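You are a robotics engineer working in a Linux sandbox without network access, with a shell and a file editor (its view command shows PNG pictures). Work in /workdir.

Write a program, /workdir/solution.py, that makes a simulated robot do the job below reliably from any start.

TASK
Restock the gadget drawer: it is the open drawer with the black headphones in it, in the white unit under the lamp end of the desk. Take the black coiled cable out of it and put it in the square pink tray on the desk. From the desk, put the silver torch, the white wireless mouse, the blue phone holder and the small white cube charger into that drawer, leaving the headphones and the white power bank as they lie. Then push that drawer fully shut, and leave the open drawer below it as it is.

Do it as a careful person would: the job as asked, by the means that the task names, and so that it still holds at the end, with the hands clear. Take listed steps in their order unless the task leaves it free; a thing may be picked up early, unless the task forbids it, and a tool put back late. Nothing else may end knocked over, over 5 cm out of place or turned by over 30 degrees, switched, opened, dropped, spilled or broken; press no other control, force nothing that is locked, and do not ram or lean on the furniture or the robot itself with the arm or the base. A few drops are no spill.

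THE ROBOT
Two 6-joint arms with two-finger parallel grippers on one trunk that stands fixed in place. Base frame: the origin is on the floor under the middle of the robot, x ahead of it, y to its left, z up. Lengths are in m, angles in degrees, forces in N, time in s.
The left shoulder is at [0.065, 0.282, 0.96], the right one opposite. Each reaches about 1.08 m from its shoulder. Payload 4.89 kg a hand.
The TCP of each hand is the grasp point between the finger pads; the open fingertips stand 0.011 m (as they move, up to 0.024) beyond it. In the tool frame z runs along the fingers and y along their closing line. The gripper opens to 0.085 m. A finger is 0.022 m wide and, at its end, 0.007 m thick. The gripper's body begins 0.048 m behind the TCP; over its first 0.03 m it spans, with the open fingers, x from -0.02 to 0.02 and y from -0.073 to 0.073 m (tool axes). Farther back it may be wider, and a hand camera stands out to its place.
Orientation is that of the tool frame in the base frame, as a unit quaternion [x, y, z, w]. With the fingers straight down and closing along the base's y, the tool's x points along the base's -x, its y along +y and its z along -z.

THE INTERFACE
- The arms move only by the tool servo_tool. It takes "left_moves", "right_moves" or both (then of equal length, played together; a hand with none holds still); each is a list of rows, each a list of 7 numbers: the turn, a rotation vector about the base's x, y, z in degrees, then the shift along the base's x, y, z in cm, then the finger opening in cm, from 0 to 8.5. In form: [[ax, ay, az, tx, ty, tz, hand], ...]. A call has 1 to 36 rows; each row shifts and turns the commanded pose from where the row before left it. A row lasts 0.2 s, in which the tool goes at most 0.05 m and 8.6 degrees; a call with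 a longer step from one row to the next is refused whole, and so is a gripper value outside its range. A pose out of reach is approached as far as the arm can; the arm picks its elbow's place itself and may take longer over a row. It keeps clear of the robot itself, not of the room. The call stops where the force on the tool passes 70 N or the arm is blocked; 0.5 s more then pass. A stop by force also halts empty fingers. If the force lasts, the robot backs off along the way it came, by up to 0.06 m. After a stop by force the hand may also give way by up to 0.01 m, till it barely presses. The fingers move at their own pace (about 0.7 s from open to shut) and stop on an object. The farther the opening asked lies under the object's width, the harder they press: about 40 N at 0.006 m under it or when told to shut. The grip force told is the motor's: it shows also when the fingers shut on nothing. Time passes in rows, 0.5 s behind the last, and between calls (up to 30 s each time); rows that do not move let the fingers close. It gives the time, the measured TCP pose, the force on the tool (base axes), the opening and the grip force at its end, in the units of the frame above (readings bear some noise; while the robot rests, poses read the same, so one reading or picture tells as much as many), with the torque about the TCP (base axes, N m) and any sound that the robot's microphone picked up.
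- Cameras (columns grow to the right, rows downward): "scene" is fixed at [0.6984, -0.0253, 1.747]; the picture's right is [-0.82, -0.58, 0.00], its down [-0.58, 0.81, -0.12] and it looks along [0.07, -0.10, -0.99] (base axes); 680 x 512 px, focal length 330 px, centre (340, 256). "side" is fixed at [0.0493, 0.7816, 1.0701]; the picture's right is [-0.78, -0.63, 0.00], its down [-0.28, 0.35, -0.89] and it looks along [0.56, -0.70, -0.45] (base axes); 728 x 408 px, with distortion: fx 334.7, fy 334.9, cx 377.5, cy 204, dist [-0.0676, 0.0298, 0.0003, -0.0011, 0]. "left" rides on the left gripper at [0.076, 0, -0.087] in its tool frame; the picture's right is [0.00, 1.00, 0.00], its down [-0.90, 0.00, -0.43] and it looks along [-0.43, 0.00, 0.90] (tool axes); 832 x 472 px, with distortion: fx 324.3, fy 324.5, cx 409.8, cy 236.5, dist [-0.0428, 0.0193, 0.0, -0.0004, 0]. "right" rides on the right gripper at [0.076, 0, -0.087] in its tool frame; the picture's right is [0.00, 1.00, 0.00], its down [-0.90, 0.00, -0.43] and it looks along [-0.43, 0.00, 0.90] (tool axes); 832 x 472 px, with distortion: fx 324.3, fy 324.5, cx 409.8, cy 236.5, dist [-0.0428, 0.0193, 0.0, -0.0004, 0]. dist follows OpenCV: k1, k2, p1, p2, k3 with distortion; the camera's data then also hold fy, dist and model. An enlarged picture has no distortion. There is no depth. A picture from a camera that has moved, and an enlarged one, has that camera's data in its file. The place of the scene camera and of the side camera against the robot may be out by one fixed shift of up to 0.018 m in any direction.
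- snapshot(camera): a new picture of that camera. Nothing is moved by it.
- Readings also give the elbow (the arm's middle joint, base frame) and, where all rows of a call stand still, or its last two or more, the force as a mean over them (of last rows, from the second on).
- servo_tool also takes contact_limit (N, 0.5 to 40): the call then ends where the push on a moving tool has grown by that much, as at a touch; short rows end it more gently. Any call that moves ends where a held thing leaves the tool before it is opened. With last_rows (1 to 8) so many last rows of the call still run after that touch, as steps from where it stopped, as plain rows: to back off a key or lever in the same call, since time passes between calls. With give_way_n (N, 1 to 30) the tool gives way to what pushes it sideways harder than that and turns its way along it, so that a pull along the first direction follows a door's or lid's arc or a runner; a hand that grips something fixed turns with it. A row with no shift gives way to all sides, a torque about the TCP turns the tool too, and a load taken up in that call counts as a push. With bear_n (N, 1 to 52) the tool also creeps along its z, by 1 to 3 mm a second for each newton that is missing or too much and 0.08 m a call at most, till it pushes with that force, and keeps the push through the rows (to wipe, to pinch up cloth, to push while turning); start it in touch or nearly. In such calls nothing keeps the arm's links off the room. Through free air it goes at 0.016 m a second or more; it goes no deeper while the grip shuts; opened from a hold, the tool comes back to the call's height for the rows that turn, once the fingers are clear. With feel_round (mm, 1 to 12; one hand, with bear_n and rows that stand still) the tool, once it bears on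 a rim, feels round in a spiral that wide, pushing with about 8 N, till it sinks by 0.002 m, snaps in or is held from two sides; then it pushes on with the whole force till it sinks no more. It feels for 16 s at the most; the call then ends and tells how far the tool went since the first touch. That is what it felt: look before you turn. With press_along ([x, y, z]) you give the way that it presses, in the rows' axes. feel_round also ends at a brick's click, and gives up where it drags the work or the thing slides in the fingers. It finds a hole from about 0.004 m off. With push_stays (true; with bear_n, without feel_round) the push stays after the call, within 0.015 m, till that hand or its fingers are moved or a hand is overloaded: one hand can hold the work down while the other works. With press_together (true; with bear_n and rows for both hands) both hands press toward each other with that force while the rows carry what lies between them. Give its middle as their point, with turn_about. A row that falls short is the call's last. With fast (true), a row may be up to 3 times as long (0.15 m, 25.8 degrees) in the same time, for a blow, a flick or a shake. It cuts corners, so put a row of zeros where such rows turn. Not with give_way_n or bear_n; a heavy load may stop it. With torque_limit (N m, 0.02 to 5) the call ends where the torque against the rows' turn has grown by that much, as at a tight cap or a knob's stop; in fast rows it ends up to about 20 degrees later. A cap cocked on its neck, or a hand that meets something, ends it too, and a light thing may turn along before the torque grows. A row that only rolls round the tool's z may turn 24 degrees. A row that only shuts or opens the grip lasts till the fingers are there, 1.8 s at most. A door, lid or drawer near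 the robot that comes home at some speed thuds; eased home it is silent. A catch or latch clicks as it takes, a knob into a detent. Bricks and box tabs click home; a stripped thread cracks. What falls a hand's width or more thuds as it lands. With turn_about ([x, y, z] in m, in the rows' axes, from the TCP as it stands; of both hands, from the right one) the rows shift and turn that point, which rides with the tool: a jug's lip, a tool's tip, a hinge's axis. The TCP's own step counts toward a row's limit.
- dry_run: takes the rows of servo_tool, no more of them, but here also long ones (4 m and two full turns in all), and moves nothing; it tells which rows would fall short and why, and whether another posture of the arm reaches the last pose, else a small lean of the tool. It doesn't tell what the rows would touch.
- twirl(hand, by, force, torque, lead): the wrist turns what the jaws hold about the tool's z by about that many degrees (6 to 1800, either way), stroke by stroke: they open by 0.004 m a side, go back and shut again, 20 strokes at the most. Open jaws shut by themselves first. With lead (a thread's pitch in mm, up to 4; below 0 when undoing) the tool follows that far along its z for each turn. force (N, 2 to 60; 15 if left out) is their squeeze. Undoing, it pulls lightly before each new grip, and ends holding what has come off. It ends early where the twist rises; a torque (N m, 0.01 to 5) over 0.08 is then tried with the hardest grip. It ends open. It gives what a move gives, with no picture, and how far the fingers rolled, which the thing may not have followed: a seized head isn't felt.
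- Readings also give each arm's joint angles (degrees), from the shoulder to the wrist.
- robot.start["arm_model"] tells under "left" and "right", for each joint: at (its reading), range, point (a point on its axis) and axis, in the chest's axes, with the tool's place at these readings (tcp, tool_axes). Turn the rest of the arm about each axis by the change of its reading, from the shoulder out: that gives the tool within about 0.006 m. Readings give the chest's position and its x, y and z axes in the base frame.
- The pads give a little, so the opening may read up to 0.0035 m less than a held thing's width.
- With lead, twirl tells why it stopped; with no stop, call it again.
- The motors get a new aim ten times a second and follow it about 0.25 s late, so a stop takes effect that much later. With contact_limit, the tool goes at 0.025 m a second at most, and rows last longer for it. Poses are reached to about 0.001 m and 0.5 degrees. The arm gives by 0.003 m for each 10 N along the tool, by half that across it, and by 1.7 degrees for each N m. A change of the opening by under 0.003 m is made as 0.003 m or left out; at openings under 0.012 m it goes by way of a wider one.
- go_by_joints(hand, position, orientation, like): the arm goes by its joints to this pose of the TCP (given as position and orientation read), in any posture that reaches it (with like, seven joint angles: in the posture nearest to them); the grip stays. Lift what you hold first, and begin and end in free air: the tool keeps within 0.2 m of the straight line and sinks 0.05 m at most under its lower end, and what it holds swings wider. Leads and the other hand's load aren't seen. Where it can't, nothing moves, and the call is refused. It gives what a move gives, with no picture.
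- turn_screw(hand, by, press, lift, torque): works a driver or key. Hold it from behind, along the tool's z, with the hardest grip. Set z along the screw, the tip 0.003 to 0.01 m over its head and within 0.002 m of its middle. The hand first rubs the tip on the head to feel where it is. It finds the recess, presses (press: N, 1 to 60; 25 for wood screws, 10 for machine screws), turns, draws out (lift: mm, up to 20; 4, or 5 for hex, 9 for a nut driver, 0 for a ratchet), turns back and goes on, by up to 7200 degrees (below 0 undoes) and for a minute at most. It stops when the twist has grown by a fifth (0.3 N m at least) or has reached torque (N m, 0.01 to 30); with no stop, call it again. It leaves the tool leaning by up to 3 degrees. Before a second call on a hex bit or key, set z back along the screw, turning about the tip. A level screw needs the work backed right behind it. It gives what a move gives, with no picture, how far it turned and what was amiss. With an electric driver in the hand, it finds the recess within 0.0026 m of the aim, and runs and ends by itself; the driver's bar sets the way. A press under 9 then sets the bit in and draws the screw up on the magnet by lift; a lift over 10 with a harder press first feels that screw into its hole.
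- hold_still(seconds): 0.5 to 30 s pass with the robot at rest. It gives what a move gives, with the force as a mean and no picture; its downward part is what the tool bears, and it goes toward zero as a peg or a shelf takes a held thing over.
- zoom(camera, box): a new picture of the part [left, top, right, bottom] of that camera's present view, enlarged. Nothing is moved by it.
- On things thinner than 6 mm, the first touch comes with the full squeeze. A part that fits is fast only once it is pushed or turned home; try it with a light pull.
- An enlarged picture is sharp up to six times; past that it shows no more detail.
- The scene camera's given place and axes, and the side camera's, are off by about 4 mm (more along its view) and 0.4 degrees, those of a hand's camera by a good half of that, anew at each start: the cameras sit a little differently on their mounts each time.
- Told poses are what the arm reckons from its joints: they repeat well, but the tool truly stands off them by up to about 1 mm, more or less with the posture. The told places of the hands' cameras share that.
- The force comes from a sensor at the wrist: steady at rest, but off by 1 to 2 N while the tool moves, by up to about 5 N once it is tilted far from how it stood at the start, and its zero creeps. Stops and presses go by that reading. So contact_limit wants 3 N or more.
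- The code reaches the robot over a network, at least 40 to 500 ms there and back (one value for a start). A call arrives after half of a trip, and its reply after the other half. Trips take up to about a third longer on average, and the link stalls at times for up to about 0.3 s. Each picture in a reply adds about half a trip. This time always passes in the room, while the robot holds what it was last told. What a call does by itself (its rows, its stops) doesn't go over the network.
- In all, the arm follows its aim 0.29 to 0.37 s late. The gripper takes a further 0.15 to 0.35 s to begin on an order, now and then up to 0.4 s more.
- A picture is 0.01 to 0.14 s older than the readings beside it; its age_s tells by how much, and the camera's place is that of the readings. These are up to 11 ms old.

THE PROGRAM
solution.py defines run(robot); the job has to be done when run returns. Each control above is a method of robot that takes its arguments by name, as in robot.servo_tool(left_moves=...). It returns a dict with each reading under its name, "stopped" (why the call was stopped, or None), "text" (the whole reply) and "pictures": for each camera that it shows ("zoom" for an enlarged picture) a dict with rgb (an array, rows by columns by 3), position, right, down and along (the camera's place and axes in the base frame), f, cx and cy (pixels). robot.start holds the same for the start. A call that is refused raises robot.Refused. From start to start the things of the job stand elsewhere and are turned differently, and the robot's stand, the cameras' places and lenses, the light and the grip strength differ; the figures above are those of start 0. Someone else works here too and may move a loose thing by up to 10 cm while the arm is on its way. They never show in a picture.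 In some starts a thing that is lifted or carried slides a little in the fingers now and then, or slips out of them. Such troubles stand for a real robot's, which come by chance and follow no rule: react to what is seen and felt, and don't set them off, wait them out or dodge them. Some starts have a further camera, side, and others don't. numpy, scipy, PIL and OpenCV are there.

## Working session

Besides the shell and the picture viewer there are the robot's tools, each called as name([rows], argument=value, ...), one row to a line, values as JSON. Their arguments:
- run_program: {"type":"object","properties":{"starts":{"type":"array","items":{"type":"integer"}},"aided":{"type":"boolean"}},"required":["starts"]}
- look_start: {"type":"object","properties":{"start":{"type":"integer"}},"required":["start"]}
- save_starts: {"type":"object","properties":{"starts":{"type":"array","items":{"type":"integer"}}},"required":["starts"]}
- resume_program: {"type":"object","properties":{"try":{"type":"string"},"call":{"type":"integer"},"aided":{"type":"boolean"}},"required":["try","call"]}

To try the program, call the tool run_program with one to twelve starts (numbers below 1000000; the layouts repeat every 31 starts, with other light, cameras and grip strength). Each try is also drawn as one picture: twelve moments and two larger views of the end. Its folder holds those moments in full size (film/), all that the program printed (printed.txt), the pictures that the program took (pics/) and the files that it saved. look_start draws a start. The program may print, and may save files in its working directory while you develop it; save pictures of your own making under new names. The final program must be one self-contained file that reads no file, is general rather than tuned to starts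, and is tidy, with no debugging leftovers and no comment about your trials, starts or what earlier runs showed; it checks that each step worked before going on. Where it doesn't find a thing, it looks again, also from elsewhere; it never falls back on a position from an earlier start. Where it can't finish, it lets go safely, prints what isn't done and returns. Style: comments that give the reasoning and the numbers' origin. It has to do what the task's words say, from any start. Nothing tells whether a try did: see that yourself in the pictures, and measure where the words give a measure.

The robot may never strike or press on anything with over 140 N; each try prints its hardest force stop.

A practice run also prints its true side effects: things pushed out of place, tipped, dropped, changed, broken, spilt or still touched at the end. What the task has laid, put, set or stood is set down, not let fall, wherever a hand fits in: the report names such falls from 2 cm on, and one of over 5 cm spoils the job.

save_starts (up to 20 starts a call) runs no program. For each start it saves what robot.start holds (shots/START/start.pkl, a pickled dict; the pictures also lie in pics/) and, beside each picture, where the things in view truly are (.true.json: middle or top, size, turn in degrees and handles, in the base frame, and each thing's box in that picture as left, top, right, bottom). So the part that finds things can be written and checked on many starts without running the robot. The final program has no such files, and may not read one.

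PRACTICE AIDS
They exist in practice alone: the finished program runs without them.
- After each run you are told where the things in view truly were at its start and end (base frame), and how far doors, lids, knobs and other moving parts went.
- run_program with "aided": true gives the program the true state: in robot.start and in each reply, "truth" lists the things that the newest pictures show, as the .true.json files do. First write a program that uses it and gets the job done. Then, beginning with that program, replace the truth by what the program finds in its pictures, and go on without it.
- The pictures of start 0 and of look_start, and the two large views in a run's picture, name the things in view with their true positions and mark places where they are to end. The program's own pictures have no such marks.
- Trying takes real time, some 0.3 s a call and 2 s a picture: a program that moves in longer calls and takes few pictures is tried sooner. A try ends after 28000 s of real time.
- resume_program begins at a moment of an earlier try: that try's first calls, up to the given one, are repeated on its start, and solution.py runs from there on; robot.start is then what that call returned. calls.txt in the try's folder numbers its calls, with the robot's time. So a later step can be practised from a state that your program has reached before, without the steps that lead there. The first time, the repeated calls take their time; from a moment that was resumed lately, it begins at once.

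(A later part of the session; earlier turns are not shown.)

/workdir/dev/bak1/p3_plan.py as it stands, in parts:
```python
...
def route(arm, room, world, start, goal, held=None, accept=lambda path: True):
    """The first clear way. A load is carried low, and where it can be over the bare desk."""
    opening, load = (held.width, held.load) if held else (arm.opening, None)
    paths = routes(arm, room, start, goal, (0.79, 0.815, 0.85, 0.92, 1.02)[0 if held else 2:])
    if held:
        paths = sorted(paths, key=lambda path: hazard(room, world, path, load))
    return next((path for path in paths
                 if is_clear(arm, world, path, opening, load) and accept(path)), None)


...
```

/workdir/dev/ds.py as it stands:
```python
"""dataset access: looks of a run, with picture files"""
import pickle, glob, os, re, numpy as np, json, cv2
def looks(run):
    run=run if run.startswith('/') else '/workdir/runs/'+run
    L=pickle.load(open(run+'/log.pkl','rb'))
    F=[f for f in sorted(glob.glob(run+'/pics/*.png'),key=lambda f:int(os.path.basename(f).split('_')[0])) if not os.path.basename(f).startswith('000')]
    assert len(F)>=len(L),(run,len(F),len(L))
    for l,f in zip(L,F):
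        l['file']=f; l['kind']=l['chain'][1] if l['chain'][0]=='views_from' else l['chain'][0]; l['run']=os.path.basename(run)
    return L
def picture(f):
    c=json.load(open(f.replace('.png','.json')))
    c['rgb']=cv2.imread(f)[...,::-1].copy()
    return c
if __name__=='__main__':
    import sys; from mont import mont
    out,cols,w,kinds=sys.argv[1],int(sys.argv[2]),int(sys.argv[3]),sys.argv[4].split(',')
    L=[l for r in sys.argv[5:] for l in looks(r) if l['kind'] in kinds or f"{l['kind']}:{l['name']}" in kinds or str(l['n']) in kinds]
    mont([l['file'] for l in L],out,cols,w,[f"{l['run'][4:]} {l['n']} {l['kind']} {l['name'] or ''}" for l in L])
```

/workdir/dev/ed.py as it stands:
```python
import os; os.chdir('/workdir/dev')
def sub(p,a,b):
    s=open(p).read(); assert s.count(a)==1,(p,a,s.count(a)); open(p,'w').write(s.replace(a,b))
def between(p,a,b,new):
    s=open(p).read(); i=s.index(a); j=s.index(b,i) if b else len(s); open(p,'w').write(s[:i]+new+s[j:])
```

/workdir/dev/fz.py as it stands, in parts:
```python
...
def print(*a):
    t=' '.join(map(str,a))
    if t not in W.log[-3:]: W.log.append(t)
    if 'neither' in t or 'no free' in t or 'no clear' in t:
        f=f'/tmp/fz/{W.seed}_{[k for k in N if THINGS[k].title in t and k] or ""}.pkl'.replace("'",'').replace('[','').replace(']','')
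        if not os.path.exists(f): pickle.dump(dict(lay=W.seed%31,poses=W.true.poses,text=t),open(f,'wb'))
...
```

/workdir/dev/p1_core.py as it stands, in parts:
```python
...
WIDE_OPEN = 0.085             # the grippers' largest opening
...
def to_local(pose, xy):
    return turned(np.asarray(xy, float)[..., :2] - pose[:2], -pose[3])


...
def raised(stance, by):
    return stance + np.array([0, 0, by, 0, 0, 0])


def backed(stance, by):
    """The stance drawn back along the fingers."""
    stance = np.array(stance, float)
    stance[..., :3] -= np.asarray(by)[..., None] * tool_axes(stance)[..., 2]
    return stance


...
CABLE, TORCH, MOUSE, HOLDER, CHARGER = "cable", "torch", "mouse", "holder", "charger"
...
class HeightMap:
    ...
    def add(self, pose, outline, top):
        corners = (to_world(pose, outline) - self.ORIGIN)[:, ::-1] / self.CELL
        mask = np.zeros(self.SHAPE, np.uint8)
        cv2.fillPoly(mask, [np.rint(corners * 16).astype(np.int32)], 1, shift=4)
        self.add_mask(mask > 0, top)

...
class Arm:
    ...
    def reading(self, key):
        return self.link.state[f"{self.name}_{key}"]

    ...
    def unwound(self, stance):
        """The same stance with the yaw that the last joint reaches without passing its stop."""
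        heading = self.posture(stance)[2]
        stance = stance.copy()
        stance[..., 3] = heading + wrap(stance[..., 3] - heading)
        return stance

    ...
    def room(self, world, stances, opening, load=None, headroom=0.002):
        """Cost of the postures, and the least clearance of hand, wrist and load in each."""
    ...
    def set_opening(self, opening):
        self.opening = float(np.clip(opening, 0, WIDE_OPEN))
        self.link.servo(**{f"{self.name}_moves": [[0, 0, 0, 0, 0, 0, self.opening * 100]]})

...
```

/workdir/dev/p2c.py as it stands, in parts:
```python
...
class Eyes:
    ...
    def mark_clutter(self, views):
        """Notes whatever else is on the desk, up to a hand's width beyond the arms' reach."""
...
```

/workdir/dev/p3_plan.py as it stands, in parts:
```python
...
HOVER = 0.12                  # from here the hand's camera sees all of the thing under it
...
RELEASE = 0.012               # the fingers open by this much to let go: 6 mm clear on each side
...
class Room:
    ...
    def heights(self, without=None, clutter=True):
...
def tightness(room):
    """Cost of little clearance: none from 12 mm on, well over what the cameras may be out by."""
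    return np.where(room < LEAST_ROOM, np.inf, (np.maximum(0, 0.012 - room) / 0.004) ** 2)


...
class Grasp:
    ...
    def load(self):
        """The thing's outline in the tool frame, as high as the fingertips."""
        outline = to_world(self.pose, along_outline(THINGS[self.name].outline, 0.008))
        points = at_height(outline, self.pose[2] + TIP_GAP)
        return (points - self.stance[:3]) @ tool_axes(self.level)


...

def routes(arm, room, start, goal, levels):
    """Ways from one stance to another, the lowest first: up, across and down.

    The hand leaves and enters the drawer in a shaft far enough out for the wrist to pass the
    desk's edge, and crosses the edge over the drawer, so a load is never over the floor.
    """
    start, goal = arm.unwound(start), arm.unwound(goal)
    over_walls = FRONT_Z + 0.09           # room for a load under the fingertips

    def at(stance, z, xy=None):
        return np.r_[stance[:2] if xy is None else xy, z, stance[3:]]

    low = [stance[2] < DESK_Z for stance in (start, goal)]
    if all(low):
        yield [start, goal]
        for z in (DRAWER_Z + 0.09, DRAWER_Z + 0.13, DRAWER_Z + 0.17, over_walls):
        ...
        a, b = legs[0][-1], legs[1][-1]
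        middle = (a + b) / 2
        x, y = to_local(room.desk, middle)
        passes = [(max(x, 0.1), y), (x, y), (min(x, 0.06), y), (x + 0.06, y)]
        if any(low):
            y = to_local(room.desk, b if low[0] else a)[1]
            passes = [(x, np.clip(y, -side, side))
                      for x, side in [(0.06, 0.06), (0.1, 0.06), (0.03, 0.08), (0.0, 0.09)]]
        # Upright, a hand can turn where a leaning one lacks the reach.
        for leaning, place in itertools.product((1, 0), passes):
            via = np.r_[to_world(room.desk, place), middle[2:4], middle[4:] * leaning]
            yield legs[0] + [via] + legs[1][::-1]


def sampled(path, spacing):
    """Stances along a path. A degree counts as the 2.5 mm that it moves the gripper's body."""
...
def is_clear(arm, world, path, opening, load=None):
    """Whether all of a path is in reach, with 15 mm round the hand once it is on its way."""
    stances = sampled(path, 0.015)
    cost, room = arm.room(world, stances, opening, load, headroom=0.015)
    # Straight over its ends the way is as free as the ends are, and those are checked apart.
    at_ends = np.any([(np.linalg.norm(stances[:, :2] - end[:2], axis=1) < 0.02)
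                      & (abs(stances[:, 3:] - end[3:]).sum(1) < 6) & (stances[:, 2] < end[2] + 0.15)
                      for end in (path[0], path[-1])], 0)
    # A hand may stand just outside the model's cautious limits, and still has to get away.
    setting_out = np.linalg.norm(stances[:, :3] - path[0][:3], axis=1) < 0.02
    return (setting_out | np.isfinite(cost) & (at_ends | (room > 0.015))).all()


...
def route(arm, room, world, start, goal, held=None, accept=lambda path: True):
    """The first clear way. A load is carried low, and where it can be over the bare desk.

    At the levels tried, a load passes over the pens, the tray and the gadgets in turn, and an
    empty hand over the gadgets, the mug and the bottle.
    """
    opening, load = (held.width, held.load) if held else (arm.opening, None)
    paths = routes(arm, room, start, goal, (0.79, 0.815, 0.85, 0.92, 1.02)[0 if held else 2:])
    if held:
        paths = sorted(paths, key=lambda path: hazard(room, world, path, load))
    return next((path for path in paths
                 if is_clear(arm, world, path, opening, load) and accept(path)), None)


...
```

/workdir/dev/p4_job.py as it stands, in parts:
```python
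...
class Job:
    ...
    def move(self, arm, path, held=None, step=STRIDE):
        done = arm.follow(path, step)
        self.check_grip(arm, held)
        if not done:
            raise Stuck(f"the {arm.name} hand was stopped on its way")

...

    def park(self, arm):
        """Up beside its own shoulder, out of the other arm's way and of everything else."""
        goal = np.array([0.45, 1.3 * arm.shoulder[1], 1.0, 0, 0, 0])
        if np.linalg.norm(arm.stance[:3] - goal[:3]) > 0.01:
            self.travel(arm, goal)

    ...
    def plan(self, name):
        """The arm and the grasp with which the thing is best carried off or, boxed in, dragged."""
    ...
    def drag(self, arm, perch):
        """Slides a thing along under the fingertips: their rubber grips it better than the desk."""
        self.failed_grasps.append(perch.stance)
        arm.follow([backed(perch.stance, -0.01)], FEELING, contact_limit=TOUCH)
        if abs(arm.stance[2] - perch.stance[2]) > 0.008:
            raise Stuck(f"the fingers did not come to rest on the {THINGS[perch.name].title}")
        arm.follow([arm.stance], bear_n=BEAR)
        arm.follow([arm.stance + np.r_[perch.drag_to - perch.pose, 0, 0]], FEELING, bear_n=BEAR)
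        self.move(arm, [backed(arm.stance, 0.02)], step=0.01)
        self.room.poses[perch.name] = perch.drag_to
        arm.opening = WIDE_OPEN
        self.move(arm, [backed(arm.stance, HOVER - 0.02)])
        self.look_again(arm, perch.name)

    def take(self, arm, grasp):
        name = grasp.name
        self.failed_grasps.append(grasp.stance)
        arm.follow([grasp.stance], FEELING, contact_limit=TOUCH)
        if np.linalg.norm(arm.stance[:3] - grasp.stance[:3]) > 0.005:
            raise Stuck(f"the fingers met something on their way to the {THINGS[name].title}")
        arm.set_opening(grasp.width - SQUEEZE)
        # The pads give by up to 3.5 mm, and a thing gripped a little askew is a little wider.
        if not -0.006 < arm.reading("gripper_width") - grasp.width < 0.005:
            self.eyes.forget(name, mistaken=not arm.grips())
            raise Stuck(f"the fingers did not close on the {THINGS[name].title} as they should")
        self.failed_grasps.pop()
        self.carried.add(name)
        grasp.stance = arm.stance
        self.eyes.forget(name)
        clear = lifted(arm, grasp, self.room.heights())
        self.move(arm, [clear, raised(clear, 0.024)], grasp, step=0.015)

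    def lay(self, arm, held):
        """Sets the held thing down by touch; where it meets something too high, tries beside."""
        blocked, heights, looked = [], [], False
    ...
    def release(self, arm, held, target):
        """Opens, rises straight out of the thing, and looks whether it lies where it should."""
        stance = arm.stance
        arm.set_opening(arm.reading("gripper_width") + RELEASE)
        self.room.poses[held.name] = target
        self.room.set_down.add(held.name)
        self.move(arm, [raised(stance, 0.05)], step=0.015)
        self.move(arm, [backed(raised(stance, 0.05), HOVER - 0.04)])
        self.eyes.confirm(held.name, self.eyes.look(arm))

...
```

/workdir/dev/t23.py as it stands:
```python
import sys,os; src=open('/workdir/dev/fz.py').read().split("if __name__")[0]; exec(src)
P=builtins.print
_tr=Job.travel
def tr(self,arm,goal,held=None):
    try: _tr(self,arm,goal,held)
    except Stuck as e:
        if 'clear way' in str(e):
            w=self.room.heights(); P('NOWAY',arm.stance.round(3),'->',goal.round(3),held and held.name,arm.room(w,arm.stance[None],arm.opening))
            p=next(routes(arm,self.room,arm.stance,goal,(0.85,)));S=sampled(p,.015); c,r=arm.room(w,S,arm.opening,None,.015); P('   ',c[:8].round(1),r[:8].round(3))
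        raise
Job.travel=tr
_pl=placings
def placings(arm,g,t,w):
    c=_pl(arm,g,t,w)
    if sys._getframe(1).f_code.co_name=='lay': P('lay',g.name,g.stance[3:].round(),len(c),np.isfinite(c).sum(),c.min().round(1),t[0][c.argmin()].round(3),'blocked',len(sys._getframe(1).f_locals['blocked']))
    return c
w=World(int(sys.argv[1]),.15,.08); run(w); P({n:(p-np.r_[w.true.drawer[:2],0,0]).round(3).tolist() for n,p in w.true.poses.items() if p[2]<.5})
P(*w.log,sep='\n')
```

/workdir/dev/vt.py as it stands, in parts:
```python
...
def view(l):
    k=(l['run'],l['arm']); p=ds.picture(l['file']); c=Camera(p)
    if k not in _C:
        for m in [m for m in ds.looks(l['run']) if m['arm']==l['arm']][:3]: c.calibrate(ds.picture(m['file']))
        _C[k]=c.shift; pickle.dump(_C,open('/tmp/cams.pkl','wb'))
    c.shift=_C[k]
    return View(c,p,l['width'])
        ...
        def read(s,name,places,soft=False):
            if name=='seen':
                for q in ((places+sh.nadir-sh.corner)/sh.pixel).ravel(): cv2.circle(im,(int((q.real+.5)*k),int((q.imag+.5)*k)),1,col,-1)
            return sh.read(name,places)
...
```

```bash
cd /workdir; export OMP_NUM_THREADS=1; awk '$1>=42 && $1<=78' runs/030_start127/servo.txt | cut -c1-110; cat > dev/t29.py <<'EOF'
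exec(open('/workdir/dev/vt.py').read()); exec(open('/workdir/dev/p4_job.py').read())
class R: start=pickle.load(open('/workdir/shots/3/start.pkl','rb'))
L=ds.looks('030_start127'); l=[l for l in L if l['kind']=='release'][0]; print(l['n'],l['stance'])
job=Job(R); job.link.state=l['state']; room=job.room; room.drawer,room.desk=l['drawer'],l['desk']; room.poses=dict(l['poses'])
job.eyes.mark_clutter([view(m) for m in L if m['kind']=='survey_desk'][:6])
arm,g=job.plan(TORCH); goal=backed(g.stance,HOVER); print(arm.name,arm.stance,arm.unwound(goal),g.cost); arm.opening=WIDE_OPEN
w=room.heights()
for p in list(routes(arm,room,arm.stance,goal,(.85,.92,1.02))):
    S=sampled(p,.015); c,r=arm.room(w,S,arm.opening,None,.015)
    print(is_clear(arm,w,p,arm.opening),p[2].round(2),''.join('x' if not np.isfinite(a) else 'o' if b<=.015 else '.' for a,b in zip(c,r)))
EOF
python3 dev/t29.py
```

```text
42 71.3 left [0.5051, 0.3519, 0.3452] F [-0.4, -0.2, -0.8] w 0.0132 23.5 ask 0.0 rows 4 
44 79.8 left [0.7439, 0.1252, 0.8125] F [-0.3, -0.3, -0.3] w 0.0132 23.9 ask 0.0 rows 36 
45 82.0 left [0.7804, -0.013, 0.8204] F [-0.1, 0.1, 0.2] w 0.0132 24.1 ask 0.0 rows 7 
47 83.7 left [0.7807, -0.0118, 0.8065] F [0.1, -0.1, 1.2] w 0.0132 24.1 ask 0.0 rows 2 
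48 87.1 left [0.7813, -0.014, 0.7663] F [0.5, -0.6, 1.2] w 0.0132 24.0 ask 0.0 rows 13 stopped in row 13 (left
49 88.5 left [0.7813, -0.014, 0.7663] F [0.4, -0.8, 1.1] w 0.0256 0.1 ask 2.5 rows 1 
50 90.3 left [0.781, -0.0132, 0.8169] F [0.1, -0.3, 0.5] w 0.0252 0.1 ask 2.5 rows 5 
51 91.7 left [0.7644, -0.0225, 0.8933] F [-0.2, -0.3, 0.9] w 0.0252 0.0 ask 2.5 rows 3 
54 99.0 left [0.7372, 0.3503, 1.0204] F [0.2, -0.7, 1.2] w 0.0852 0.1 ask 8.5 rows 26 
57 102.0 left [0.738, 0.1298, 1.0199] F [0.2, 0.0, 1.3] w 0.0852 0.1 ask 8.5 rows 8 
60 104.8 left [0.7389, -0.0794, 1.0199] F [-0.2, -0.1, 0.8] w 0.0852 0.1 ask 8.5 rows 8 
63 110.3 left [0.4498, 0.5462, 0.9998] F [-0.2, -0.1, 0.2] w 0.0852 0.1 ask 8.5 rows 21 
65 115.2 right [0.7379, 0.0003, 1.0194] F [0.3, -1.0, 0.3] w 0.0852 0.1 ask 8.5 rows 19 
68 118.4 right [0.7403, -0.2496, 1.0206] F [-0.3, -0.8, 0.1] w 0.0852 0.0 ask 8.5 rows 10 
71 121.3 right [0.7406, -0.47, 1.0204] F [0.0, 0.3, 0.4] w 0.0852 0.0 ask 8.5 rows 8 
74 129.6 right [0.4495, -0.5455, 0.9993] F [0.1, 0.4, -0.2] w 0.0852 0.1 ask 8.5 rows 11 
76 135.2 left [0.7539, -0.1916, 0.8754] F [-0.3, 1.2, 1.7] w 0.0852 0.1 ask 8.5 rows 23 
78 137.8 left [0.7616, -0.2106, 0.8212] F [-0.6, 0.2, 1.8] w 0.054 0.2 ask 5.4 rows 4 
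52 [   0.7644   -0.0225    0.8933 -152.7512  -13.7323   -0.0992]
left [   0.7644   -0.0225    0.8933 -152.7512  -13.7323   -0.0992] [  0.7552  -0.1921   0.8741 103.9201 -21.       0.    ] 1.0860876968115296
False [  0.79  -0.11   0.88 -24.42 -17.37  -0.05] ..............xxxxxxxxxxxxxxxxxxxxxxxxxxxxxxxxx............
False [  0.76  -0.11   0.88 -24.42 -17.37  -0.05] ................xxxxxxxxxxxxxxxxxxxxxxxxxxxxx.............
False [  0.75  -0.11   0.88 -24.42 -17.37  -0.05] .................xxxxxxxxxxxxxxxxxxxxxxxxxxx..............
False [  0.82  -0.11   0.88 -24.42 -17.37  -0.05] .............xxxxxxxxxxxxxxxxxxxxxxxxxxxxxxxxxxxxx...........
False [  0.79  -0.11   0.88 -24.42  -0.    -0.  ] ................................xxxxxxxxxxxxxxxxxxxx............
False [  0.76  -0.11   0.88 -24.42  -0.    -0.  ] .......................................xxxxxxxxx...............
False [  0.75  -0.11   0.88 -24.42  -0.    -0.  ] ...........................................xx..................
False [  0.82  -0.11   0.88 -24.42  -0.    -0.  ] ...................xxxxxxxxxxxxxxxxxxxxxxxxxxxxxxxxxxxx...........
False [  0.79  -0.1    0.92 -24.42 -17.37  -0.05] ...............xxxxxxxxxxxxxxxxxxxxxxxxxxxxxxxx...............
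False [  0.75  -0.1    0.92 -24.42 -17.37  -0.05] ................xxxxxxxxxxxxxxxxxxxxxxxxxxxx................
False [  0.75  -0.1    0.92 -24.42 -17.37  -0.05] .................xxxxxxxxxxxxxxxxxxxxxxxxxxxx................
False [  0.81  -0.1    0.92 -24.42 -17.37  -0.05] ..............xxxxxxxxxxxxxxxxxxxxxxxxxxxxxxxxxxxx..............
False [  0.79  -0.1    0.92 -24.42  -0.    -0.  ] ................................xxxxxxxxxxxxxxxxxxxx...............
False [  0.75  -0.1    0.92 -24.42  -0.    -0.  ] .......................................xxxxxxxx..................
False [  0.75  -0.1    0.92 -24.42  -0.    -0.  ] .........................................xxxx....................
False [  0.81  -0.1    0.92 -24.42  -0.    -0.  ] ...................xxxxxxxxxxxxxxxxxxxxxxxxxxxxxxxxxxx..............
False [  0.79  -0.09   1.02 -24.42 -17.37  -0.05] ...................xxxxxxxxxxxxxxxxxxxxxxxxxxxxxxxxxxx....................
False [  0.74  -0.09   1.02 -24.42 -17.37  -0.05] ....................xxxxxxxxxxxxxxxxxxxxxxxxxxxxxx......................
False [  0.74  -0.09   1.02 -24.42 -17.37  -0.05] ....................xxxxxxxxxxxxxxxxxxxxxxxxxxxxxx......................
False [  0.8   -0.09   1.02 -24.42 -17.37  -0.05] ...................xxxxxxxxxxxxxxxxxxxxxxxxxxxxxxxxxxxxx....................
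False [  0.79  -0.09   1.02 -24.42  -0.    -0.  ] .....................xxxxxxxxxxxxxxxxxxxxxxxxxxxxxxxxxxxxxx....................
False [  0.74  -0.09   1.02 -24.42  -0.    -0.  ] .........................................xxxxxxxxxxxxx.......................
False [  0.74  -0.09   1.02 -24.42  -0.    -0.  ] .........................................xxxxxxxxxxxxx.......................
False [  0.8   -0.09   1.02 -24.42  -0.    -0.  ] .....................xxxxxxxxxxxxxxxxxxxxxxxxxxxxxxxxxxxxxxxx....................
```

```bash
cd /workdir; export OMP_NUM_THREADS=1; cat > /tmp/e6.py <<'EOF'
import sys; sys.path.insert(0,'/workdir/dev')
from ed import *
sub('p3_plan.py','''def routes(arm, room, start, goal, levels):
    """Ways from one stance to another, the lowest first: up, across and down.

    The hand leaves and enters the drawer in a shaft far enough out for the wrist to pass the
    desk's edge, and crosses the edge over the drawer, so a load is never over the floor.
    """
    start, goal = arm.unwound(start), arm.unwound(goal)
''','''def routes(arm, room, start, goal, loaded):
    """Ways from one stance to another, the lowest first: up, across and down.

    At the levels tried, a load passes over the pens, the tray and the gadgets in turn, and an
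    empty hand over the gadgets, the mug and the bottle. The hand leaves and enters the drawer in
    a shaft far enough out for the wrist to pass the desk's edge, and crosses the edge over the
    drawer, so a load is never over the floor.
    """
    start, goal = arm.unwound(start), arm.unwound(goal)
    levels = (0.79, 0.815, 0.85, 0.92, 1.02)[0 if loaded else 2:]
''')
sub('p3_plan.py','''        # Upright, a hand can turn where a leaning one lacks the reach.
''','''        # Upright, or nearer its shoulder, a hand can turn where it would else lack the reach.
        if not loaded:
            passes.append(to_local(room.desk, 0.8 * middle[:2] + 0.2 * arm.shoulder[:2]))
''')
sub('p3_plan.py','''    """The first clear way. A load is carried low, and where it can be over the bare desk.

    At the levels tried, a load passes over the pens, the tray and the gadgets in turn, and an
    empty hand over the gadgets, the mug and the bottle.
    """
''','''    """The first clear way. A load is carried low, and where it can be over the bare desk."""
''')
sub('p3_plan.py','paths = routes(arm, room, start, goal, (0.79, 0.815, 0.85, 0.92, 1.02)[0 if held else 2:])','paths = routes(arm, room, start, goal, loaded=held is not None)')
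EOF
python3 /tmp/e6.py; sed -i 's/goal,(.85,.92,1.02))/goal,False)/' dev/t29.py; sed -i 's/goal,(0.85,))/goal,False)/' dev/t23.py; python3 dev/t29.py | grep -n True | cut -c1-120; grep -B3 -A3 "no clear" runs/025_start89/trace.txt runs/018_start44/trace.txt | sed 's/  */ /g' | cut -c1-200
```

```text
7:True [  0.62  -0.     0.88 -24.42 -17.37  -0.05] .....................................................................
12:True [  0.62  -0.     0.88 -24.42  -0.    -0.  ] ....................................................................
17:True [  0.62   0.     0.92 -24.42 -17.37  -0.05] ....................................................................
22:True [  0.62   0.     0.92 -24.42  -0.    -0.  ] ....................................................................
27:True [  0.6    0.01   1.02 -24.42 -17.37  -0.05] ....................................................................
32:True [  0.6    0.01   1.02 -24.42  -0.    -0.  ] ....................................................................
runs/025_start89/trace.txt- note update mouse [ 0.849 -0.22 0.734 308.767] 0.78 ok err [ 1. 0.5 0. -0.2]
runs/025_start89/trace.txt-[127] t=254.2 still_there mouse False
runs/025_start89/trace.txt- note update mouse [ 0.798 -0.272 0.734 314.876] 0.67 ok err [ 1. 0.5 0. -1.1]
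runs/025_start89/trace.txt:Trouble: the left hand has no clear way
runs/025_start89/trace.txt- note survey mouse [ 0.799 -0.272 0.734 315.837] 0.72 ok err [ 2. 0.5 0. -0.2]
runs/025_start89/trace.txt- note update mouse [ 0.799 -0.272 0.734 315.871] 0.81 ok err [ 2. -0.5 0. -0.1]
runs/025_start89/trace.txt-[156] t=299.9 still_there mouse True
--
runs/018_start44/trace.txt-[4] t=4.3 find_furniture True
runs/018_start44/trace.txt:Giving up: the left hand has no clear way
runs/018_start44/trace.txt-Not done: the black coiled cable is not in the pink tray; the silver torch is not in the drawer; the white wireless mouse is not in the drawer; the blue phone holder is not 
```

```bash
cd /workdir; export OMP_NUM_THREADS=1; timeout 570 env EDGE=.002 TURN=3 python3 dev/fz.py 300 334 .15 .08 | cut -c1-170
```

```text
301 OK 138 calls 12s
      moved torch [   0.915    0.104    0.734 -174.847]
      moved torch [   0.951    0.039    0.734 -177.204]
      Trouble: the silver torch is not where it was
      left: {} desk [0.74 0.25]
303 OK 155 calls 33s
      slip holder [  0.581   0.188   0.287 198.919]
      Trouble: neither arm can take the blue phone holder where it lies
      Not done: the blue phone holder fell into the drawer and was not laid anew
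      left: {} desk [0.69 0.3 ]
305 OK 158 calls 17s
      slip charger [  0.607   0.211   0.287 284.32 ]
      Trouble: neither arm can take the small white cube charger where it lies
      Not done: the small white cube charger fell into the drawer and was not laid anew
      left: {} desk [0.69 0.2 ]
316 OK 135 calls 17s
      slip torch [ 0.769  0.146  0.734 30.831]
      drag torch [0.035 0.   ]
      slip charger [  0.639   0.193   0.287 139.447]
      Trouble: neither arm can take the small white cube charger where it lies
      Not done: the small white cube charger fell into the drawer and was not laid anew
      left: {} desk [0.69 0.3 ]
321 OK 147 calls 15s
      REACH left [  0.781  -0.174   0.868 -85.704   7.816  -2.65 ]
      Trouble: the left hand was stopped on its way
      left: {} desk [0.74 0.25]
326 FAIL 68 calls 37s
      moved torch [ 0.909 -0.196  0.734 86.365]
      Trouble: the left hand has no clear way
      Giving up: the left hand has no clear way
      Not done: the blue phone holder is not in the drawer; the small white cube charger is not in the drawer; the drawer is not shut
      left: {'holder': [0.024, -0.208, 0.734, 75.353], 'charger': [0.117, -0.179, 0.734, 88.147]} desk [0.74 0.3 ]
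327 OK 243 calls 29s
      slip mouse [ 0.435  0.32   0.287 41.595]
      drag mouse [0.017 0.01 ]
      Trouble: the fingers met something on their way to the white wireless mouse
      BUMP left [   0.422    0.32     0.399 -138.039  -14.048    7.026] open 0.084 at [0.354 0.362 0.417] top 0.430 balls [15]
      BUMP left [   0.422    0.32     0.399 -138.609  -13.996    6.953] open 0.084 at [0.355 0.364 0.417] top 0.430 balls [15]
      moved charger [  0.983   0.045   0.734 -38.082]
      moved charger [  1.055   0.074   0.734 -35.719]
      BUMP left [ 0.546  0.321  0.324 90.917 34.599  0.069] open 0.040 at [0.525 0.342 0.312] top 0.313 balls [29]
      Trouble: the fingers met something on their way to the white wireless mouse
      Not done: the white wireless mouse fell into the drawer and was not laid anew
      left: {} desk [0.74 0.25]
328 OK 143 calls 15s
      moved torch [ 0.757 -0.015  0.734 41.549]
      moved mouse [ 0.806 -0.01   0.734  0.221]
      drag mouse [0.025 0.025]
      left: {} desk [0.74 0.2 ]
329 OK 122 calls 26s
      slip torch [  0.608   0.292   0.287 171.43 ]
      Trouble: neither arm can take the silver torch where it lies
      slip holder [ 0.443  0.288  0.287 82.31 ]
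      Not done: the silver torch fell into the drawer and was not laid anew
      left: {} desk [0.74 0.3 ]
good 33 of 34 cpu 531
```

```bash
cd /workdir; export OMP_NUM_THREADS=1; EDGE=.002 TURN=3 python3 dev/t23.py 326 2>&1 | cut -c1-220 | head -40
```

```text
lay cable [87. -0.  1.] 1200 351 0.3 [ 0.867 -0.016  0.738 30.105] blocked 0
lay cable [87. -0.  1.] 1200 351 0.3 [ 0.867 -0.016  0.738 30.105] blocked 0
lay torch [87.  0.  0.] 195 9 6.3 [ 0.889 -0.133  0.734 -0.284] blocked 0
lay torch [87.  0.  0.] 195 9 6.3 [ 0.889 -0.133  0.734 -0.284] blocked 0
lay torch [-180.  -28.   -0.] 1200 312 -0.4 [  0.465   0.366   0.287 179.716] blocked 0
lay torch [-180.  -28.   -0.] 1200 312 -0.4 [  0.465   0.366   0.287 179.716] blocked 0
lay mouse [-160.  -28.    7.] 413 33 1.9 [  0.548   0.294   0.287 179.716] blocked 0
lay mouse [-160.  -28.    7.] 413 33 1.9 [  0.548   0.294   0.287 179.716] blocked 0
NOWAY [  0.596   0.29    0.436   0.098 -27.656   0.477] -> [ 0.765  0.091  0.878 75.84   0.     0.   ] None (array([0.]), array([-0.024]))
    [0. 0. 0. 0. 0. 0. 0. 0.] [-0.024 -0.024 -0.024 -0.024 -0.024 -0.024 -0.024 -0.024]
NOWAY [  0.596   0.29    0.436   0.098 -27.656   0.477] -> [ 0.791  0.347  1.02  -0.284 15.     0.   ] None (array([0.]), array([-0.024]))
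    [0. 0. 0. 0. 0. 0. 0. 0.] [-0.024 -0.024 -0.024 -0.024 -0.024 -0.024 -0.024 -0.024]
NOWAY [  0.596   0.29    0.436   0.098 -27.656   0.477] -> [ 0.79   0.127  1.02  -0.284 15.     0.   ] None (array([0.]), array([-0.024]))
    [0. 0. 0. 0. 0. 0. 0. 0.] [-0.024 -0.024 -0.024 -0.024 -0.024 -0.024 -0.024 -0.024]
NOWAY [  0.596   0.29    0.436   0.098 -27.656   0.477] -> [ 0.789 -0.083  1.02  -0.284 15.     0.   ] None (array([0.]), array([-0.024]))
    [0. 0. 0. 0. 0. 0. 0. 0.] [-0.024 -0.024 -0.024 -0.024 -0.024 -0.024 -0.024 -0.024]
NOWAY [  0.596   0.29    0.436   0.098 -27.656   0.477] -> [0.45  0.546 1.    0.    0.    0.   ] None (array([0.]), array([-0.024]))
    [0. 0. 0. 0. 0. 0. 0. 0.] [-0.024 -0.024 -0.024 -0.024 -0.024 -0.024 -0.024 -0.024]
NOWAY [  0.596   0.29    0.436   0.098 -27.656   0.477] -> [ 0.791  0.347  1.02  -0.284 15.     0.   ] None (array([0.]), array([-0.024]))
    [0. 0. 0. 0. 0. 0. 0. 0.] [-0.024 -0.024 -0.024 -0.024 -0.024 -0.024 -0.024 -0.024]
NOWAY [  0.596   0.29    0.436   0.098 -27.656   0.477] -> [ 0.79   0.127  1.02  -0.284 15.     0.   ] None (array([0.]), array([-0.024]))
    [0. 0. 0. 0. 0. 0. 0. 0.] [-0.024 -0.024 -0.024 -0.024 -0.024 -0.024 -0.024 -0.024]
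NOWAY [  0.596   0.29    0.436   0.098 -27.656   0.477] -> [ 0.789 -0.083  1.02  -0.284 15.     0.   ] None (array([0.]), array([-0.024]))
    [0. 0. 0. 0. 0. 0. 0. 0.] [-0.024 -0.024 -0.024 -0.024 -0.024 -0.024 -0.024 -0.024]
NOWAY [  0.596   0.29    0.436   0.098 -27.656   0.477] -> [0.45  0.546 1.    0.    0.    0.   ] None (array([0.]), array([-0.024]))
    [0. 0. 0. 0. 0. 0. 0. 0.] [-0.024 -0.024 -0.024 -0.024 -0.024 -0.024 -0.024 -0.024]
NOWAY [  0.596   0.29    0.436   0.098 -27.656   0.477] -> [ 0.791  0.347  1.02  -0.284 15.     0.   ] None (array([0.]), array([-0.024]))
    [0. 0. 0. 0. 0. 0. 0. 0.] [-0.024 -0.024 -0.024 -0.024 -0.024 -0.024 -0.024 -0.024]
NOWAY [  0.596   0.29    0.436   0.098 -27.656   0.477] -> [ 0.79   0.127  1.02  -0.284 15.     0.   ] None (array([0.]), array([-0.024]))
    [0. 0. 0. 0. 0. 0. 0. 0.] [-0.024 -0.024 -0.024 -0.024 -0.024 -0.024 -0.024 -0.024]
NOWAY [  0.596   0.29    0.436   0.098 -27.656   0.477] -> [ 0.789 -0.083  1.02  -0.284 15.     0.   ] None (array([0.]), array([-0.024]))
    [0. 0. 0. 0. 0. 0. 0. 0.] [-0.024 -0.024 -0.024 -0.024 -0.024 -0.024 -0.024 -0.024]
NOWAY [  0.596   0.29    0.436   0.098 -27.656   0.477] -> [0.45  0.546 1.    0.    0.    0.   ] None (array([0.]), array([-0.024]))
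    [0. 0. 0. 0. 0. 0. 0. 0.] [-0.024 -0.024 -0.024 -0.024 -0.024 -0.024 -0.024 -0.024]
NOWAY [  0.596   0.29    0.436   0.098 -27.656   0.477] -> [ 0.791  0.347  1.02  -0.284 15.     0.   ] None (array([0.]), array([-0.024]))
    [0. 0. 0. 0. 0. 0. 0. 0.] [-0.024 -0.024 -0.024 -0.024 -0.024 -0.024 -0.024 -0.024]
NOWAY [  0.596   0.29    0.436   0.098 -27.656   0.477] -> [ 0.79   0.127  1.02  -0.284 15.     0.   ] None (array([0.]), array([-0.024]))
    [0. 0. 0. 0. 0. 0. 0. 0.] [-0.024 -0.024 -0.024 -0.024 -0.024 -0.024 -0.024 -0.024]
NOWAY [  0.596   0.29    0.436   0.098 -27.656   0.477] -> [ 0.789 -0.083  1.02  -0.284 15.     0.   ] None (array([0.]), array([-0.024]))
    [0. 0. 0. 0. 0. 0. 0. 0.] [-0.024 -0.024 -0.024 -0.024 -0.024 -0.024 -0.024 -0.024]
```

```bash
cd /workdir; export OMP_NUM_THREADS=1; cat > /tmp/e7.py <<'EOF'
import sys; sys.path.insert(0,'/workdir/dev')
from ed import *
sub('p3_plan.py','''    return (setting_out | np.isfinite(cost) & (at_ends | (room > 0.015))).all()
''','''    least = 0.015
    if load is None:          # from a tight place, it need only gain 3 mm of room with every step
        least = np.minimum(least, room[0] + 0.003 * (np.cumsum(~at_ends) - 1))
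    return (setting_out | np.isfinite(cost) & (at_ends | (room >= least))).all()
''')
open('/tmp/p4_before.py','w').write(open('p4_job.py').read())
EOF
python3 /tmp/e7.py; EDGE=.002 TURN=3 python3 dev/t23.py 326 2>&1 | cut -c1-160 | tail -8; cat > /tmp/e8.py <<'EOF'
import sys; sys.path.insert(0,'/workdir/dev')
from ed import *
sub('p4_job.py','''    def park(self, arm):''','''    def back_off(self, arm, by):
        """Along the fingers, which keeps in sight what they leave; if that is tight, upward."""
        stances = np.array([backed(arm.stance, by), raised(arm.stance, by), arm.stance])
        cost, room = arm.room(self.room.heights(), stances, arm.opening)
        self.move(arm, [stances[np.argmax(cost + tightness(room) < np.inf)]])

    def park(self, arm):''')
sub('p4_job.py','self.move(arm, [backed(arm.stance, HOVER - 0.02)])','self.back_off(arm, HOVER - 0.02)')
sub('p4_job.py','''        stance = arm.stance
        arm.set_opening(arm.reading("gripper_width") + RELEASE)
        self.room.poses[held.name] = target
        self.room.set_down.add(held.name)
        self.move(arm, [raised(stance, 0.05)], step=0.015)
        self.move(arm, [backed(raised(stance, 0.05), HOVER - 0.04)])
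''','''        arm.set_opening(arm.reading("gripper_width") + RELEASE)
        self.room.poses[held.name] = target
        self.room.set_down.add(held.name)
        self.move(arm, [raised(arm.stance, 0.05)], step=0.015)
        self.back_off(arm, HOVER - 0.04)
''')
EOF
python3 /tmp/e8.py; EDGE=.002 TURN=3 python3 dev/t23.py 326 2>&1 | cut -c1-160 | tail -5; EDGE=.002 TURN=3 python3 dev/fz.py 321 322 .15 .08 | cut -c1-170; sed -n 1,100p dev/fz.py
```

```text
lay holder [76. -0.  0.] 970 56 0.3 [  0.44    0.301   0.287 269.716] blocked 0
lay holder [76. -0.  0.] 970 56 0.3 [  0.44    0.301   0.287 269.716] blocked 0
lay charger [-94. -28.   8.] 1200 67 4.2 [  0.638   0.294   0.287 269.716] blocked 0
lay charger [-94. -28.   8.] 1200 67 4.2 [  0.638   0.294   0.287 269.716] blocked 0
{'headphones': [0.36, 0.0, 0.287, 0.0], 'power bank': [0.13, -0.08, 0.287, 3.0], 'torch': [0.126, 0.066, 0.287, 179.471], 'mouse': [0.21, -0.006, 0.287, 179.697
moved torch [ 0.909 -0.196  0.734 86.365]
moved charger [ 0.898  0.189  0.734 87.338]
The drawer is restocked and shut.
lay charger [-94. -28.   8.] 1200 67 4.2 [  0.638   0.294   0.287 269.716] blocked 0
{'headphones': [0.36, 0.0, 0.287, 0.0], 'power bank': [0.13, -0.08, 0.287, 3.0], 'torch': [0.126, 0.066, 0.287, 179.471], 'mouse': [0.21, -0.006, 0.287, 179.697
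moved torch [ 0.909 -0.196  0.734 86.365]
moved charger [ 0.898  0.189  0.734 87.338]
The drawer is restocked and shut.
321 OK 147 calls 16s
      REACH left [  0.781  -0.174   0.868 -85.704   7.816  -2.65 ]
      Trouble: the left hand was stopped on its way
      slip mouse [  0.846  -0.239   0.734 280.932]
      Trouble: the white wireless mouse slipped out of the fingers
      moved mouse [  0.855  -0.277   0.734 282.265]
      moved holder [   0.832    0.133    0.734 -206.433]
      moved holder [   0.86     0.112    0.734 -204.758]
      The drawer is restocked and shut.
      left: {} desk [0.74 0.25]
good 1 of 1 cpu 17
"""stand-in robot: kinematics only, truth-based eyes; finds logic / planner traps"""
import sys,time,traceback,builtins; sys.path.insert(0,'/workdir/dev')
exec(open('/workdir/dev/t_plan.py').read().split("def play")[0])
V=False
class FakeView:
    def __init__(s,arm):
        st=arm.stance; A=tool_axes(st); s.position=st[:3]+A@Camera.MOUNT; s.axes=Camera.AXES@A.T
    def sees(s,p):
        r=(p[:3]-s.position)@s.axes.T
        if r[2]<.02 or abs(r[0]/r[2])>1.25 or abs(r[1]/r[2])>.72: return False
        if p[2]<.7 and s.position[2]>DESK_Z:       # hidden by the desk
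            x=p[:2]+(s.position[:2]-p[:2])*(DESK_Z-p[2])/(s.position[2]-p[2])
            if to_local(W.true.desk,x)[0]>0: return False
        return True
    def hide(s,*a): pass
    def is_burnt_at(s,p): return False
class World:
    class Refused(Exception): pass
    def __init__(s,seed,slip,move):
        global W; W=s
        s.seed=seed; s.rng=np.random.default_rng(seed); lay=seed%31
        job=make(lay); s.true=job.room; s.start=dict(job.link.robot.start); s.state={k:v for k,v in s.start.items() if k not in('pictures',)}
        s.arms={a.name:a for a in job.arms}; s.joblink=job.link
        s.cmd={n:(Rotation.from_quat(s.start[n+'_orientation']),np.array(s.start[n+'_position'])) for n in s.arms}
        s.width={n:.085 for n in s.arms}; s.held={n:None for n in s.arms}; s.slip,s.move=slip,move; s.log=[]; s.n=0; s.shut=False; s.pushing=False
        if seed>=31:
            for n in GADGETS+(CABLE,): s.scatter(n,.07 if n!=CABLE else .03,180)
    def free(s,name,p,edge=.004):
        w=s.true.heights(name); o=along_outline(THINGS[name].outline,.006); pts=to_world(p,np.vstack([o,o*.5]))
        if p[2]<.7:
            x,y=to_local(s.true.drawer,pts).T
            if x.min()<0 or abs(y).max()>.15: return False
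        elif to_local(s.true.desk,p)[0]<.015: return False
        return w.clearance(at_height(pts,p[2]+.002)).min()>=edge
    def scatter(s,name,r,turn,p0=None,edge=.012,least=0.):
        p0=s.true.poses[name] if p0 is None else p0
        for k in range(400):
            a=s.rng.uniform(0,360); p=p0+np.r_[turned([s.rng.uniform(least,r+k*.0003),0],a),0,s.rng.uniform(-1,1)*(turn+k/2)]
            p[2]=s.true.floor_at(p)
            if s.free(name,p,edge): s.true.poses[name]=p; return True
        return False
    def stance(s,n):
        R,p=s.cmd[n]; return np.r_[p,Rotation.from_matrix(R.as_matrix()@FINGERS_DOWN).as_euler('ZYX',degrees=True)*[1,-1,1]]
    def reachable(s,n,st):
        a=s.arms[n]; inward=np.r_[a.shoulder-st[:3],0,0,0]; inward/=np.linalg.norm(inward)
        return np.isfinite(a.posture(np.array([st,st+.004*inward,st-.01*inward,raised(st,.01),raised(st,-.01)]))[0]).any()
    def dry_run(s,**a):
        return dict(text='ok')
    def snapshot(s,camera): return {}
    def servo_tool(s,contact_limit=None,bear_n=None,**a):
        (k,rows),=a.items(); n=k.split('_')[0]; s.n+=1; stopped=None; text=''
        if len(rows)>36: raise s.Refused('rows')
        for r in rows:
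            if np.linalg.norm(r[:3])>8.6 or np.linalg.norm(r[3:6])>5 or not 0<=r[6]<=8.5: raise s.Refused(f'row {r}')
        st=s.stance(n); tip=st[:3]+tool_axes(st)[:,2]*tip_reach(s.width[n]); perched=None
        for name in GADGETS:
            p=s.true.poses.get(name); pe=THINGS[name].perch
            if p is not None and not s.held[n] and abs(s.width[n]-pe.width)<.001:
                z=p[2]+pe.point[2]; d=tool_axes(st)[:,2]; xy=tip[:2]+d[:2]*(z-tip[2])/d[2]
                if np.linalg.norm(xy-to_world(p,pe.point[:2]))<.012 and abs(tip[2]-z)<.1: perched=name; zp=z
        if bear_n and perched:
            shift=np.sum(rows,0)[3:5]/100
            if np.linalg.norm(shift)>.005:
                p=s.true.poses[perched]+np.r_[shift*s.rng.uniform(.85,1),0,0]; ok=s.free(perched,p,.0005); s.true.poses[perched]=p
                s.log.append(f'drag {perched} {shift.round(3)}' + ('' if ok else ' INTO SOMETHING'))
        world=s.true.heights(perched or (CABLE if not s.held[n] else None)); bumped=False; low=cv2.erode(world.height,np.ones((3,3)))
        for r in rows:
            old=s.cmd[n]; s.cmd[n]=(Rotation.from_rotvec(r[:3],degrees=True)*old[0],old[1]+np.array(r[3:6])/100); st=s.stance(n)
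            if not s.pushing and not s.reachable(n,st): s.cmd[n]=old; text='out of reach'; s.log.append(f'REACH {n} {st.round(3)}'); break
            ask=r[6]/100; h=s.held[n]
            if h:
                p=h.pose_at(st); over=to_local(s.true.desk,p)[0]>0 and p[2]>.7; p_=p.copy(); p_[2]=DESK_Z if over else DRAWER_Z
                o=along_outline(THINGS[h.name].outline,.006); top=max(s.true.floor_at(p_),world.height[world.cells(to_world(p,o*.97))].max())
                if p[2]<top-.0005 and r[5]<0:
                    s.cmd[n]=(s.cmd[n][0],s.cmd[n][1]+[0,0,min(top-p[2],-r[5]/100)]); stopped='touch'
                    if contact_limit is None: s.log.append(f'HARD TOUCH {h.name}')
                    break
                if ask>h.width+.001:
                    s.held[n]=None; p[2]=top; s.true.poses[h.name]=p
                    if top>s.true.floor_at(p_)+.003: s.log.append(f'LAID ON SOMETHING {h.name}')
                    s.width[n]=ask
                elif contact_limit is None and s.rng.random()<s.slip/30:
                    s.held[n]=None; s.width[n]=ask; x,y=to_local(s.true.drawer,p)
                    if over or (x>0 and abs(y)<.15): s.scatter(h.name,.03,60,p_,.002); s.log.append(f'slip {h.name} {s.true.poses.get(h.name,p).round(3)}')
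                    else: s.log.append(f'slip FLOOR {h.name}')
                    stopped='left the tool'; break
                continue
            if ask<s.width[n]-.002 and len(rows)==1:
                for name in (CABLE,)+GADGETS:
                    p=s.true.poses.get(name)
                    if p is None or st[2]-p[2]>.045: continue
                    for hold in THINGS[name].holds:
                        if np.linalg.norm(to_world(p,hold.point[:2])-st[:2])<.016 and abs(wrap(st[3]-p[3]-hold.turn,180))<12 and ask<hold.width<s.width[n] and not s.held[n]:
                            s.held[n]=Grasp(name,s.true.poses.pop(name),st,hold.width,0,0); s.width[n]=hold.width
                if s.held[n]: continue
            s.width[n]=ask
            if perched and contact_limit and (st[:3]+tool_axes(st)[:,2]*tip_reach(ask))[2]<zp-.001: s.cmd[n]=old; stopped='touch'; break
            if s.pushing:
                shut=to_local(s.true.drawer,s.true.desk)[0]+OVERHANG
                if contact_limit and to_local(s.true.drawer,st)[0]>shut-.025: s.shut=True; stopped='touch'; break
```

```bash
cd /workdir; export OMP_NUM_THREADS=1; mkdir -p dev/bak4; cp dev/p*.py dev/bak4/; (EDGE=.004 TURN=10 python3 dev/fz.py 400 600 .05 .08 > /tmp/fz400.txt 2>&1; echo finished >> /tmp/fz400.txt) & sleep 1; wait
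```

```text
Still running in the background as job /tmp/bash_jobs.1000/34de72e426f5 (pid 8819).
```

```bash
sleep 570; grep -c . /tmp/fz400.txt; grep "FAIL\|^good" /tmp/fz400.txt; grep -E "^[0-9]+ " /tmp/fz400.txt | tail -1; grep -E "Trouble|BUMP|REACH|CRASH|Giving|LAID|HARD|INTO" /tmp/fz400.txt | sed -E 's/\[.*//' | sort | uniq -c | sort -rn
```

```text
127
431 FAIL 193 calls 30s
453 FAIL 252 calls 31s
466 FAIL 226 calls 31s
479 FAIL 50 calls 16s
581 OK 132 calls 21s
      5       Trouble: neither arm can take the small white cube charger where it lies
      2       Trouble: neither arm can take the white wireless mouse where it lies
      2       Trouble: neither arm can take the silver torch where it lies
      1       drag torch 
      1       drag mouse 
      1       Trouble: the small white cube charger is not seen twice in one place
      1       Trouble: the left hand was stopped on its way
      1       Trouble: the blue phone holder is not where it was
      1       Trouble: the blue phone holder is not seen twice in one place
      1       Trouble: the black coiled cable was not found
      1       Trouble: no free place was found for the small white cube charger
      1       Trouble: no free place was found for the silver torch
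      1       Trouble: neither arm can take the blue phone holder where it lies
      1       REACH left 
      1       Giving up: the cable has to be in the tray before the drawer is filled
      1       BUMP left 
```

```bash
tail -3 /tmp/fz400.txt; awk '/^[0-9]+ /{p=/FAIL/} p' /tmp/fz400.txt | cut -c1-170; echo; grep -B4 -A2 -E "BUMP|REACH|no free" /tmp/fz400.txt | cut -c1-170
```

```text
      left: {} desk [0.69 0.3 ]
good 196 of 200 cpu 2416
finished
431 FAIL 193 calls 30s
      slip mouse [ 0.76  -0.115  0.734 83.663]
      drag mouse [ 0.01  -0.017] INTO SOMETHING
      Trouble: neither arm can take the white wireless mouse where it lies
      moved charger [  1.014  -0.084   0.734 -47.349]
      moved charger [  1.06   -0.095   0.734 -40.849]
      Trouble: neither arm can take the white wireless mouse where it lies
      Not done: the white wireless mouse is not in the drawer; the drawer is not shut
      left: {'mouse': [0.03, -0.333, 0.734, 83.663]} desk [0.74 0.2 ]
453 FAIL 252 calls 31s
      Trouble: no free place was found for the silver torch
      slip torch [  0.838   0.102   0.734 207.559]
      Not done: the silver torch is not in the drawer; the drawer is not shut
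      left: {'torch': [0.1, -0.201, 0.734, 180.056]} desk [0.74 0.3 ]
466 FAIL 226 calls 31s
      moved torch [  0.782  -0.325   0.734 171.969]
      Trouble: neither arm can take the silver torch where it lies
      drag mouse [0.043 0.025]
      moved charger [  0.788  -0.008   0.734 217.211]
      moved torch [  0.901  -0.024   0.734 172.158]
      drag torch [-0.005  0.019]
      moved torch [  0.861   0.081   0.734 172.683]
      moved torch [  0.879  -0.012   0.734 177.104]
      Not done: the silver torch is not in the drawer; the drawer is not shut
      left: {'torch': [0.101, -0.2, 0.734, 178.956]} desk [0.74 0.2 ]
479 FAIL 50 calls 16s
      slip cable [   0.688    0.204    0.776 -150.855]
      Trouble: the black coiled cable was not found
      Giving up: the cable has to be in the tray before the drawer is filled
      Not done: the black coiled cable is not in the pink tray; the silver torch is not in the drawer; the white wireless mouse is not in the drawer; the blue phone holde
      left: {'torch': [0.145, -0.724, 0.734, -112.754], 'mouse': [0.115, -0.493, 0.734, 65.056], 'holder': [0.132, -0.143, 0.734, 136.151], 'charger': [0.041, 0.003, 0.73

      left: {} desk [0.69 0.2 ]
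426 OK 124 calls 14s
      moved mouse [ 0.799 -0.21   0.734 29.13 ]
      moved mouse [ 0.823 -0.232  0.734 31.483]
      BUMP left [  0.527   0.291   0.324 -89.436  34.742  -0.047] open 0.072 at [0.491 0.291 0.305] top 0.322 balls [2]
      left: {} desk [0.69 0.3 ]
431 FAIL 193 calls 30s
--
      Trouble: neither arm can take the small white cube charger where it lies
      Not done: the small white cube charger fell into the drawer and was not laid anew
      left: {} desk [0.74 0.25]
453 FAIL 252 calls 31s
      Trouble: no free place was found for the silver torch
      slip torch [  0.838   0.102   0.734 207.559]
      Not done: the silver torch is not in the drawer; the drawer is not shut
--
      left: {'torch': [0.101, -0.2, 0.734, 178.956]} desk [0.74 0.2 ]
471 OK 134 calls 14s
      moved mouse [  0.799  -0.242   0.734 -41.993]
      moved holder [  0.777   0.195   0.734 140.751]
      REACH left [  0.896   0.076   0.877 -73.334  -3.274  -0.038]
      Trouble: the left hand was stopped on its way
      left: {} desk [0.69 0.3 ]
--
      Trouble: the small white cube charger is not seen twice in one place
      left: {} desk [0.69 0.3 ]
546 OK 128 calls 12s
      slip torch [  0.492   0.367   0.287 195.552]
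      Trouble: no free place was found for the small white cube charger
      left: {} desk [0.74 0.3 ]
547 OK 114 calls 16s
```

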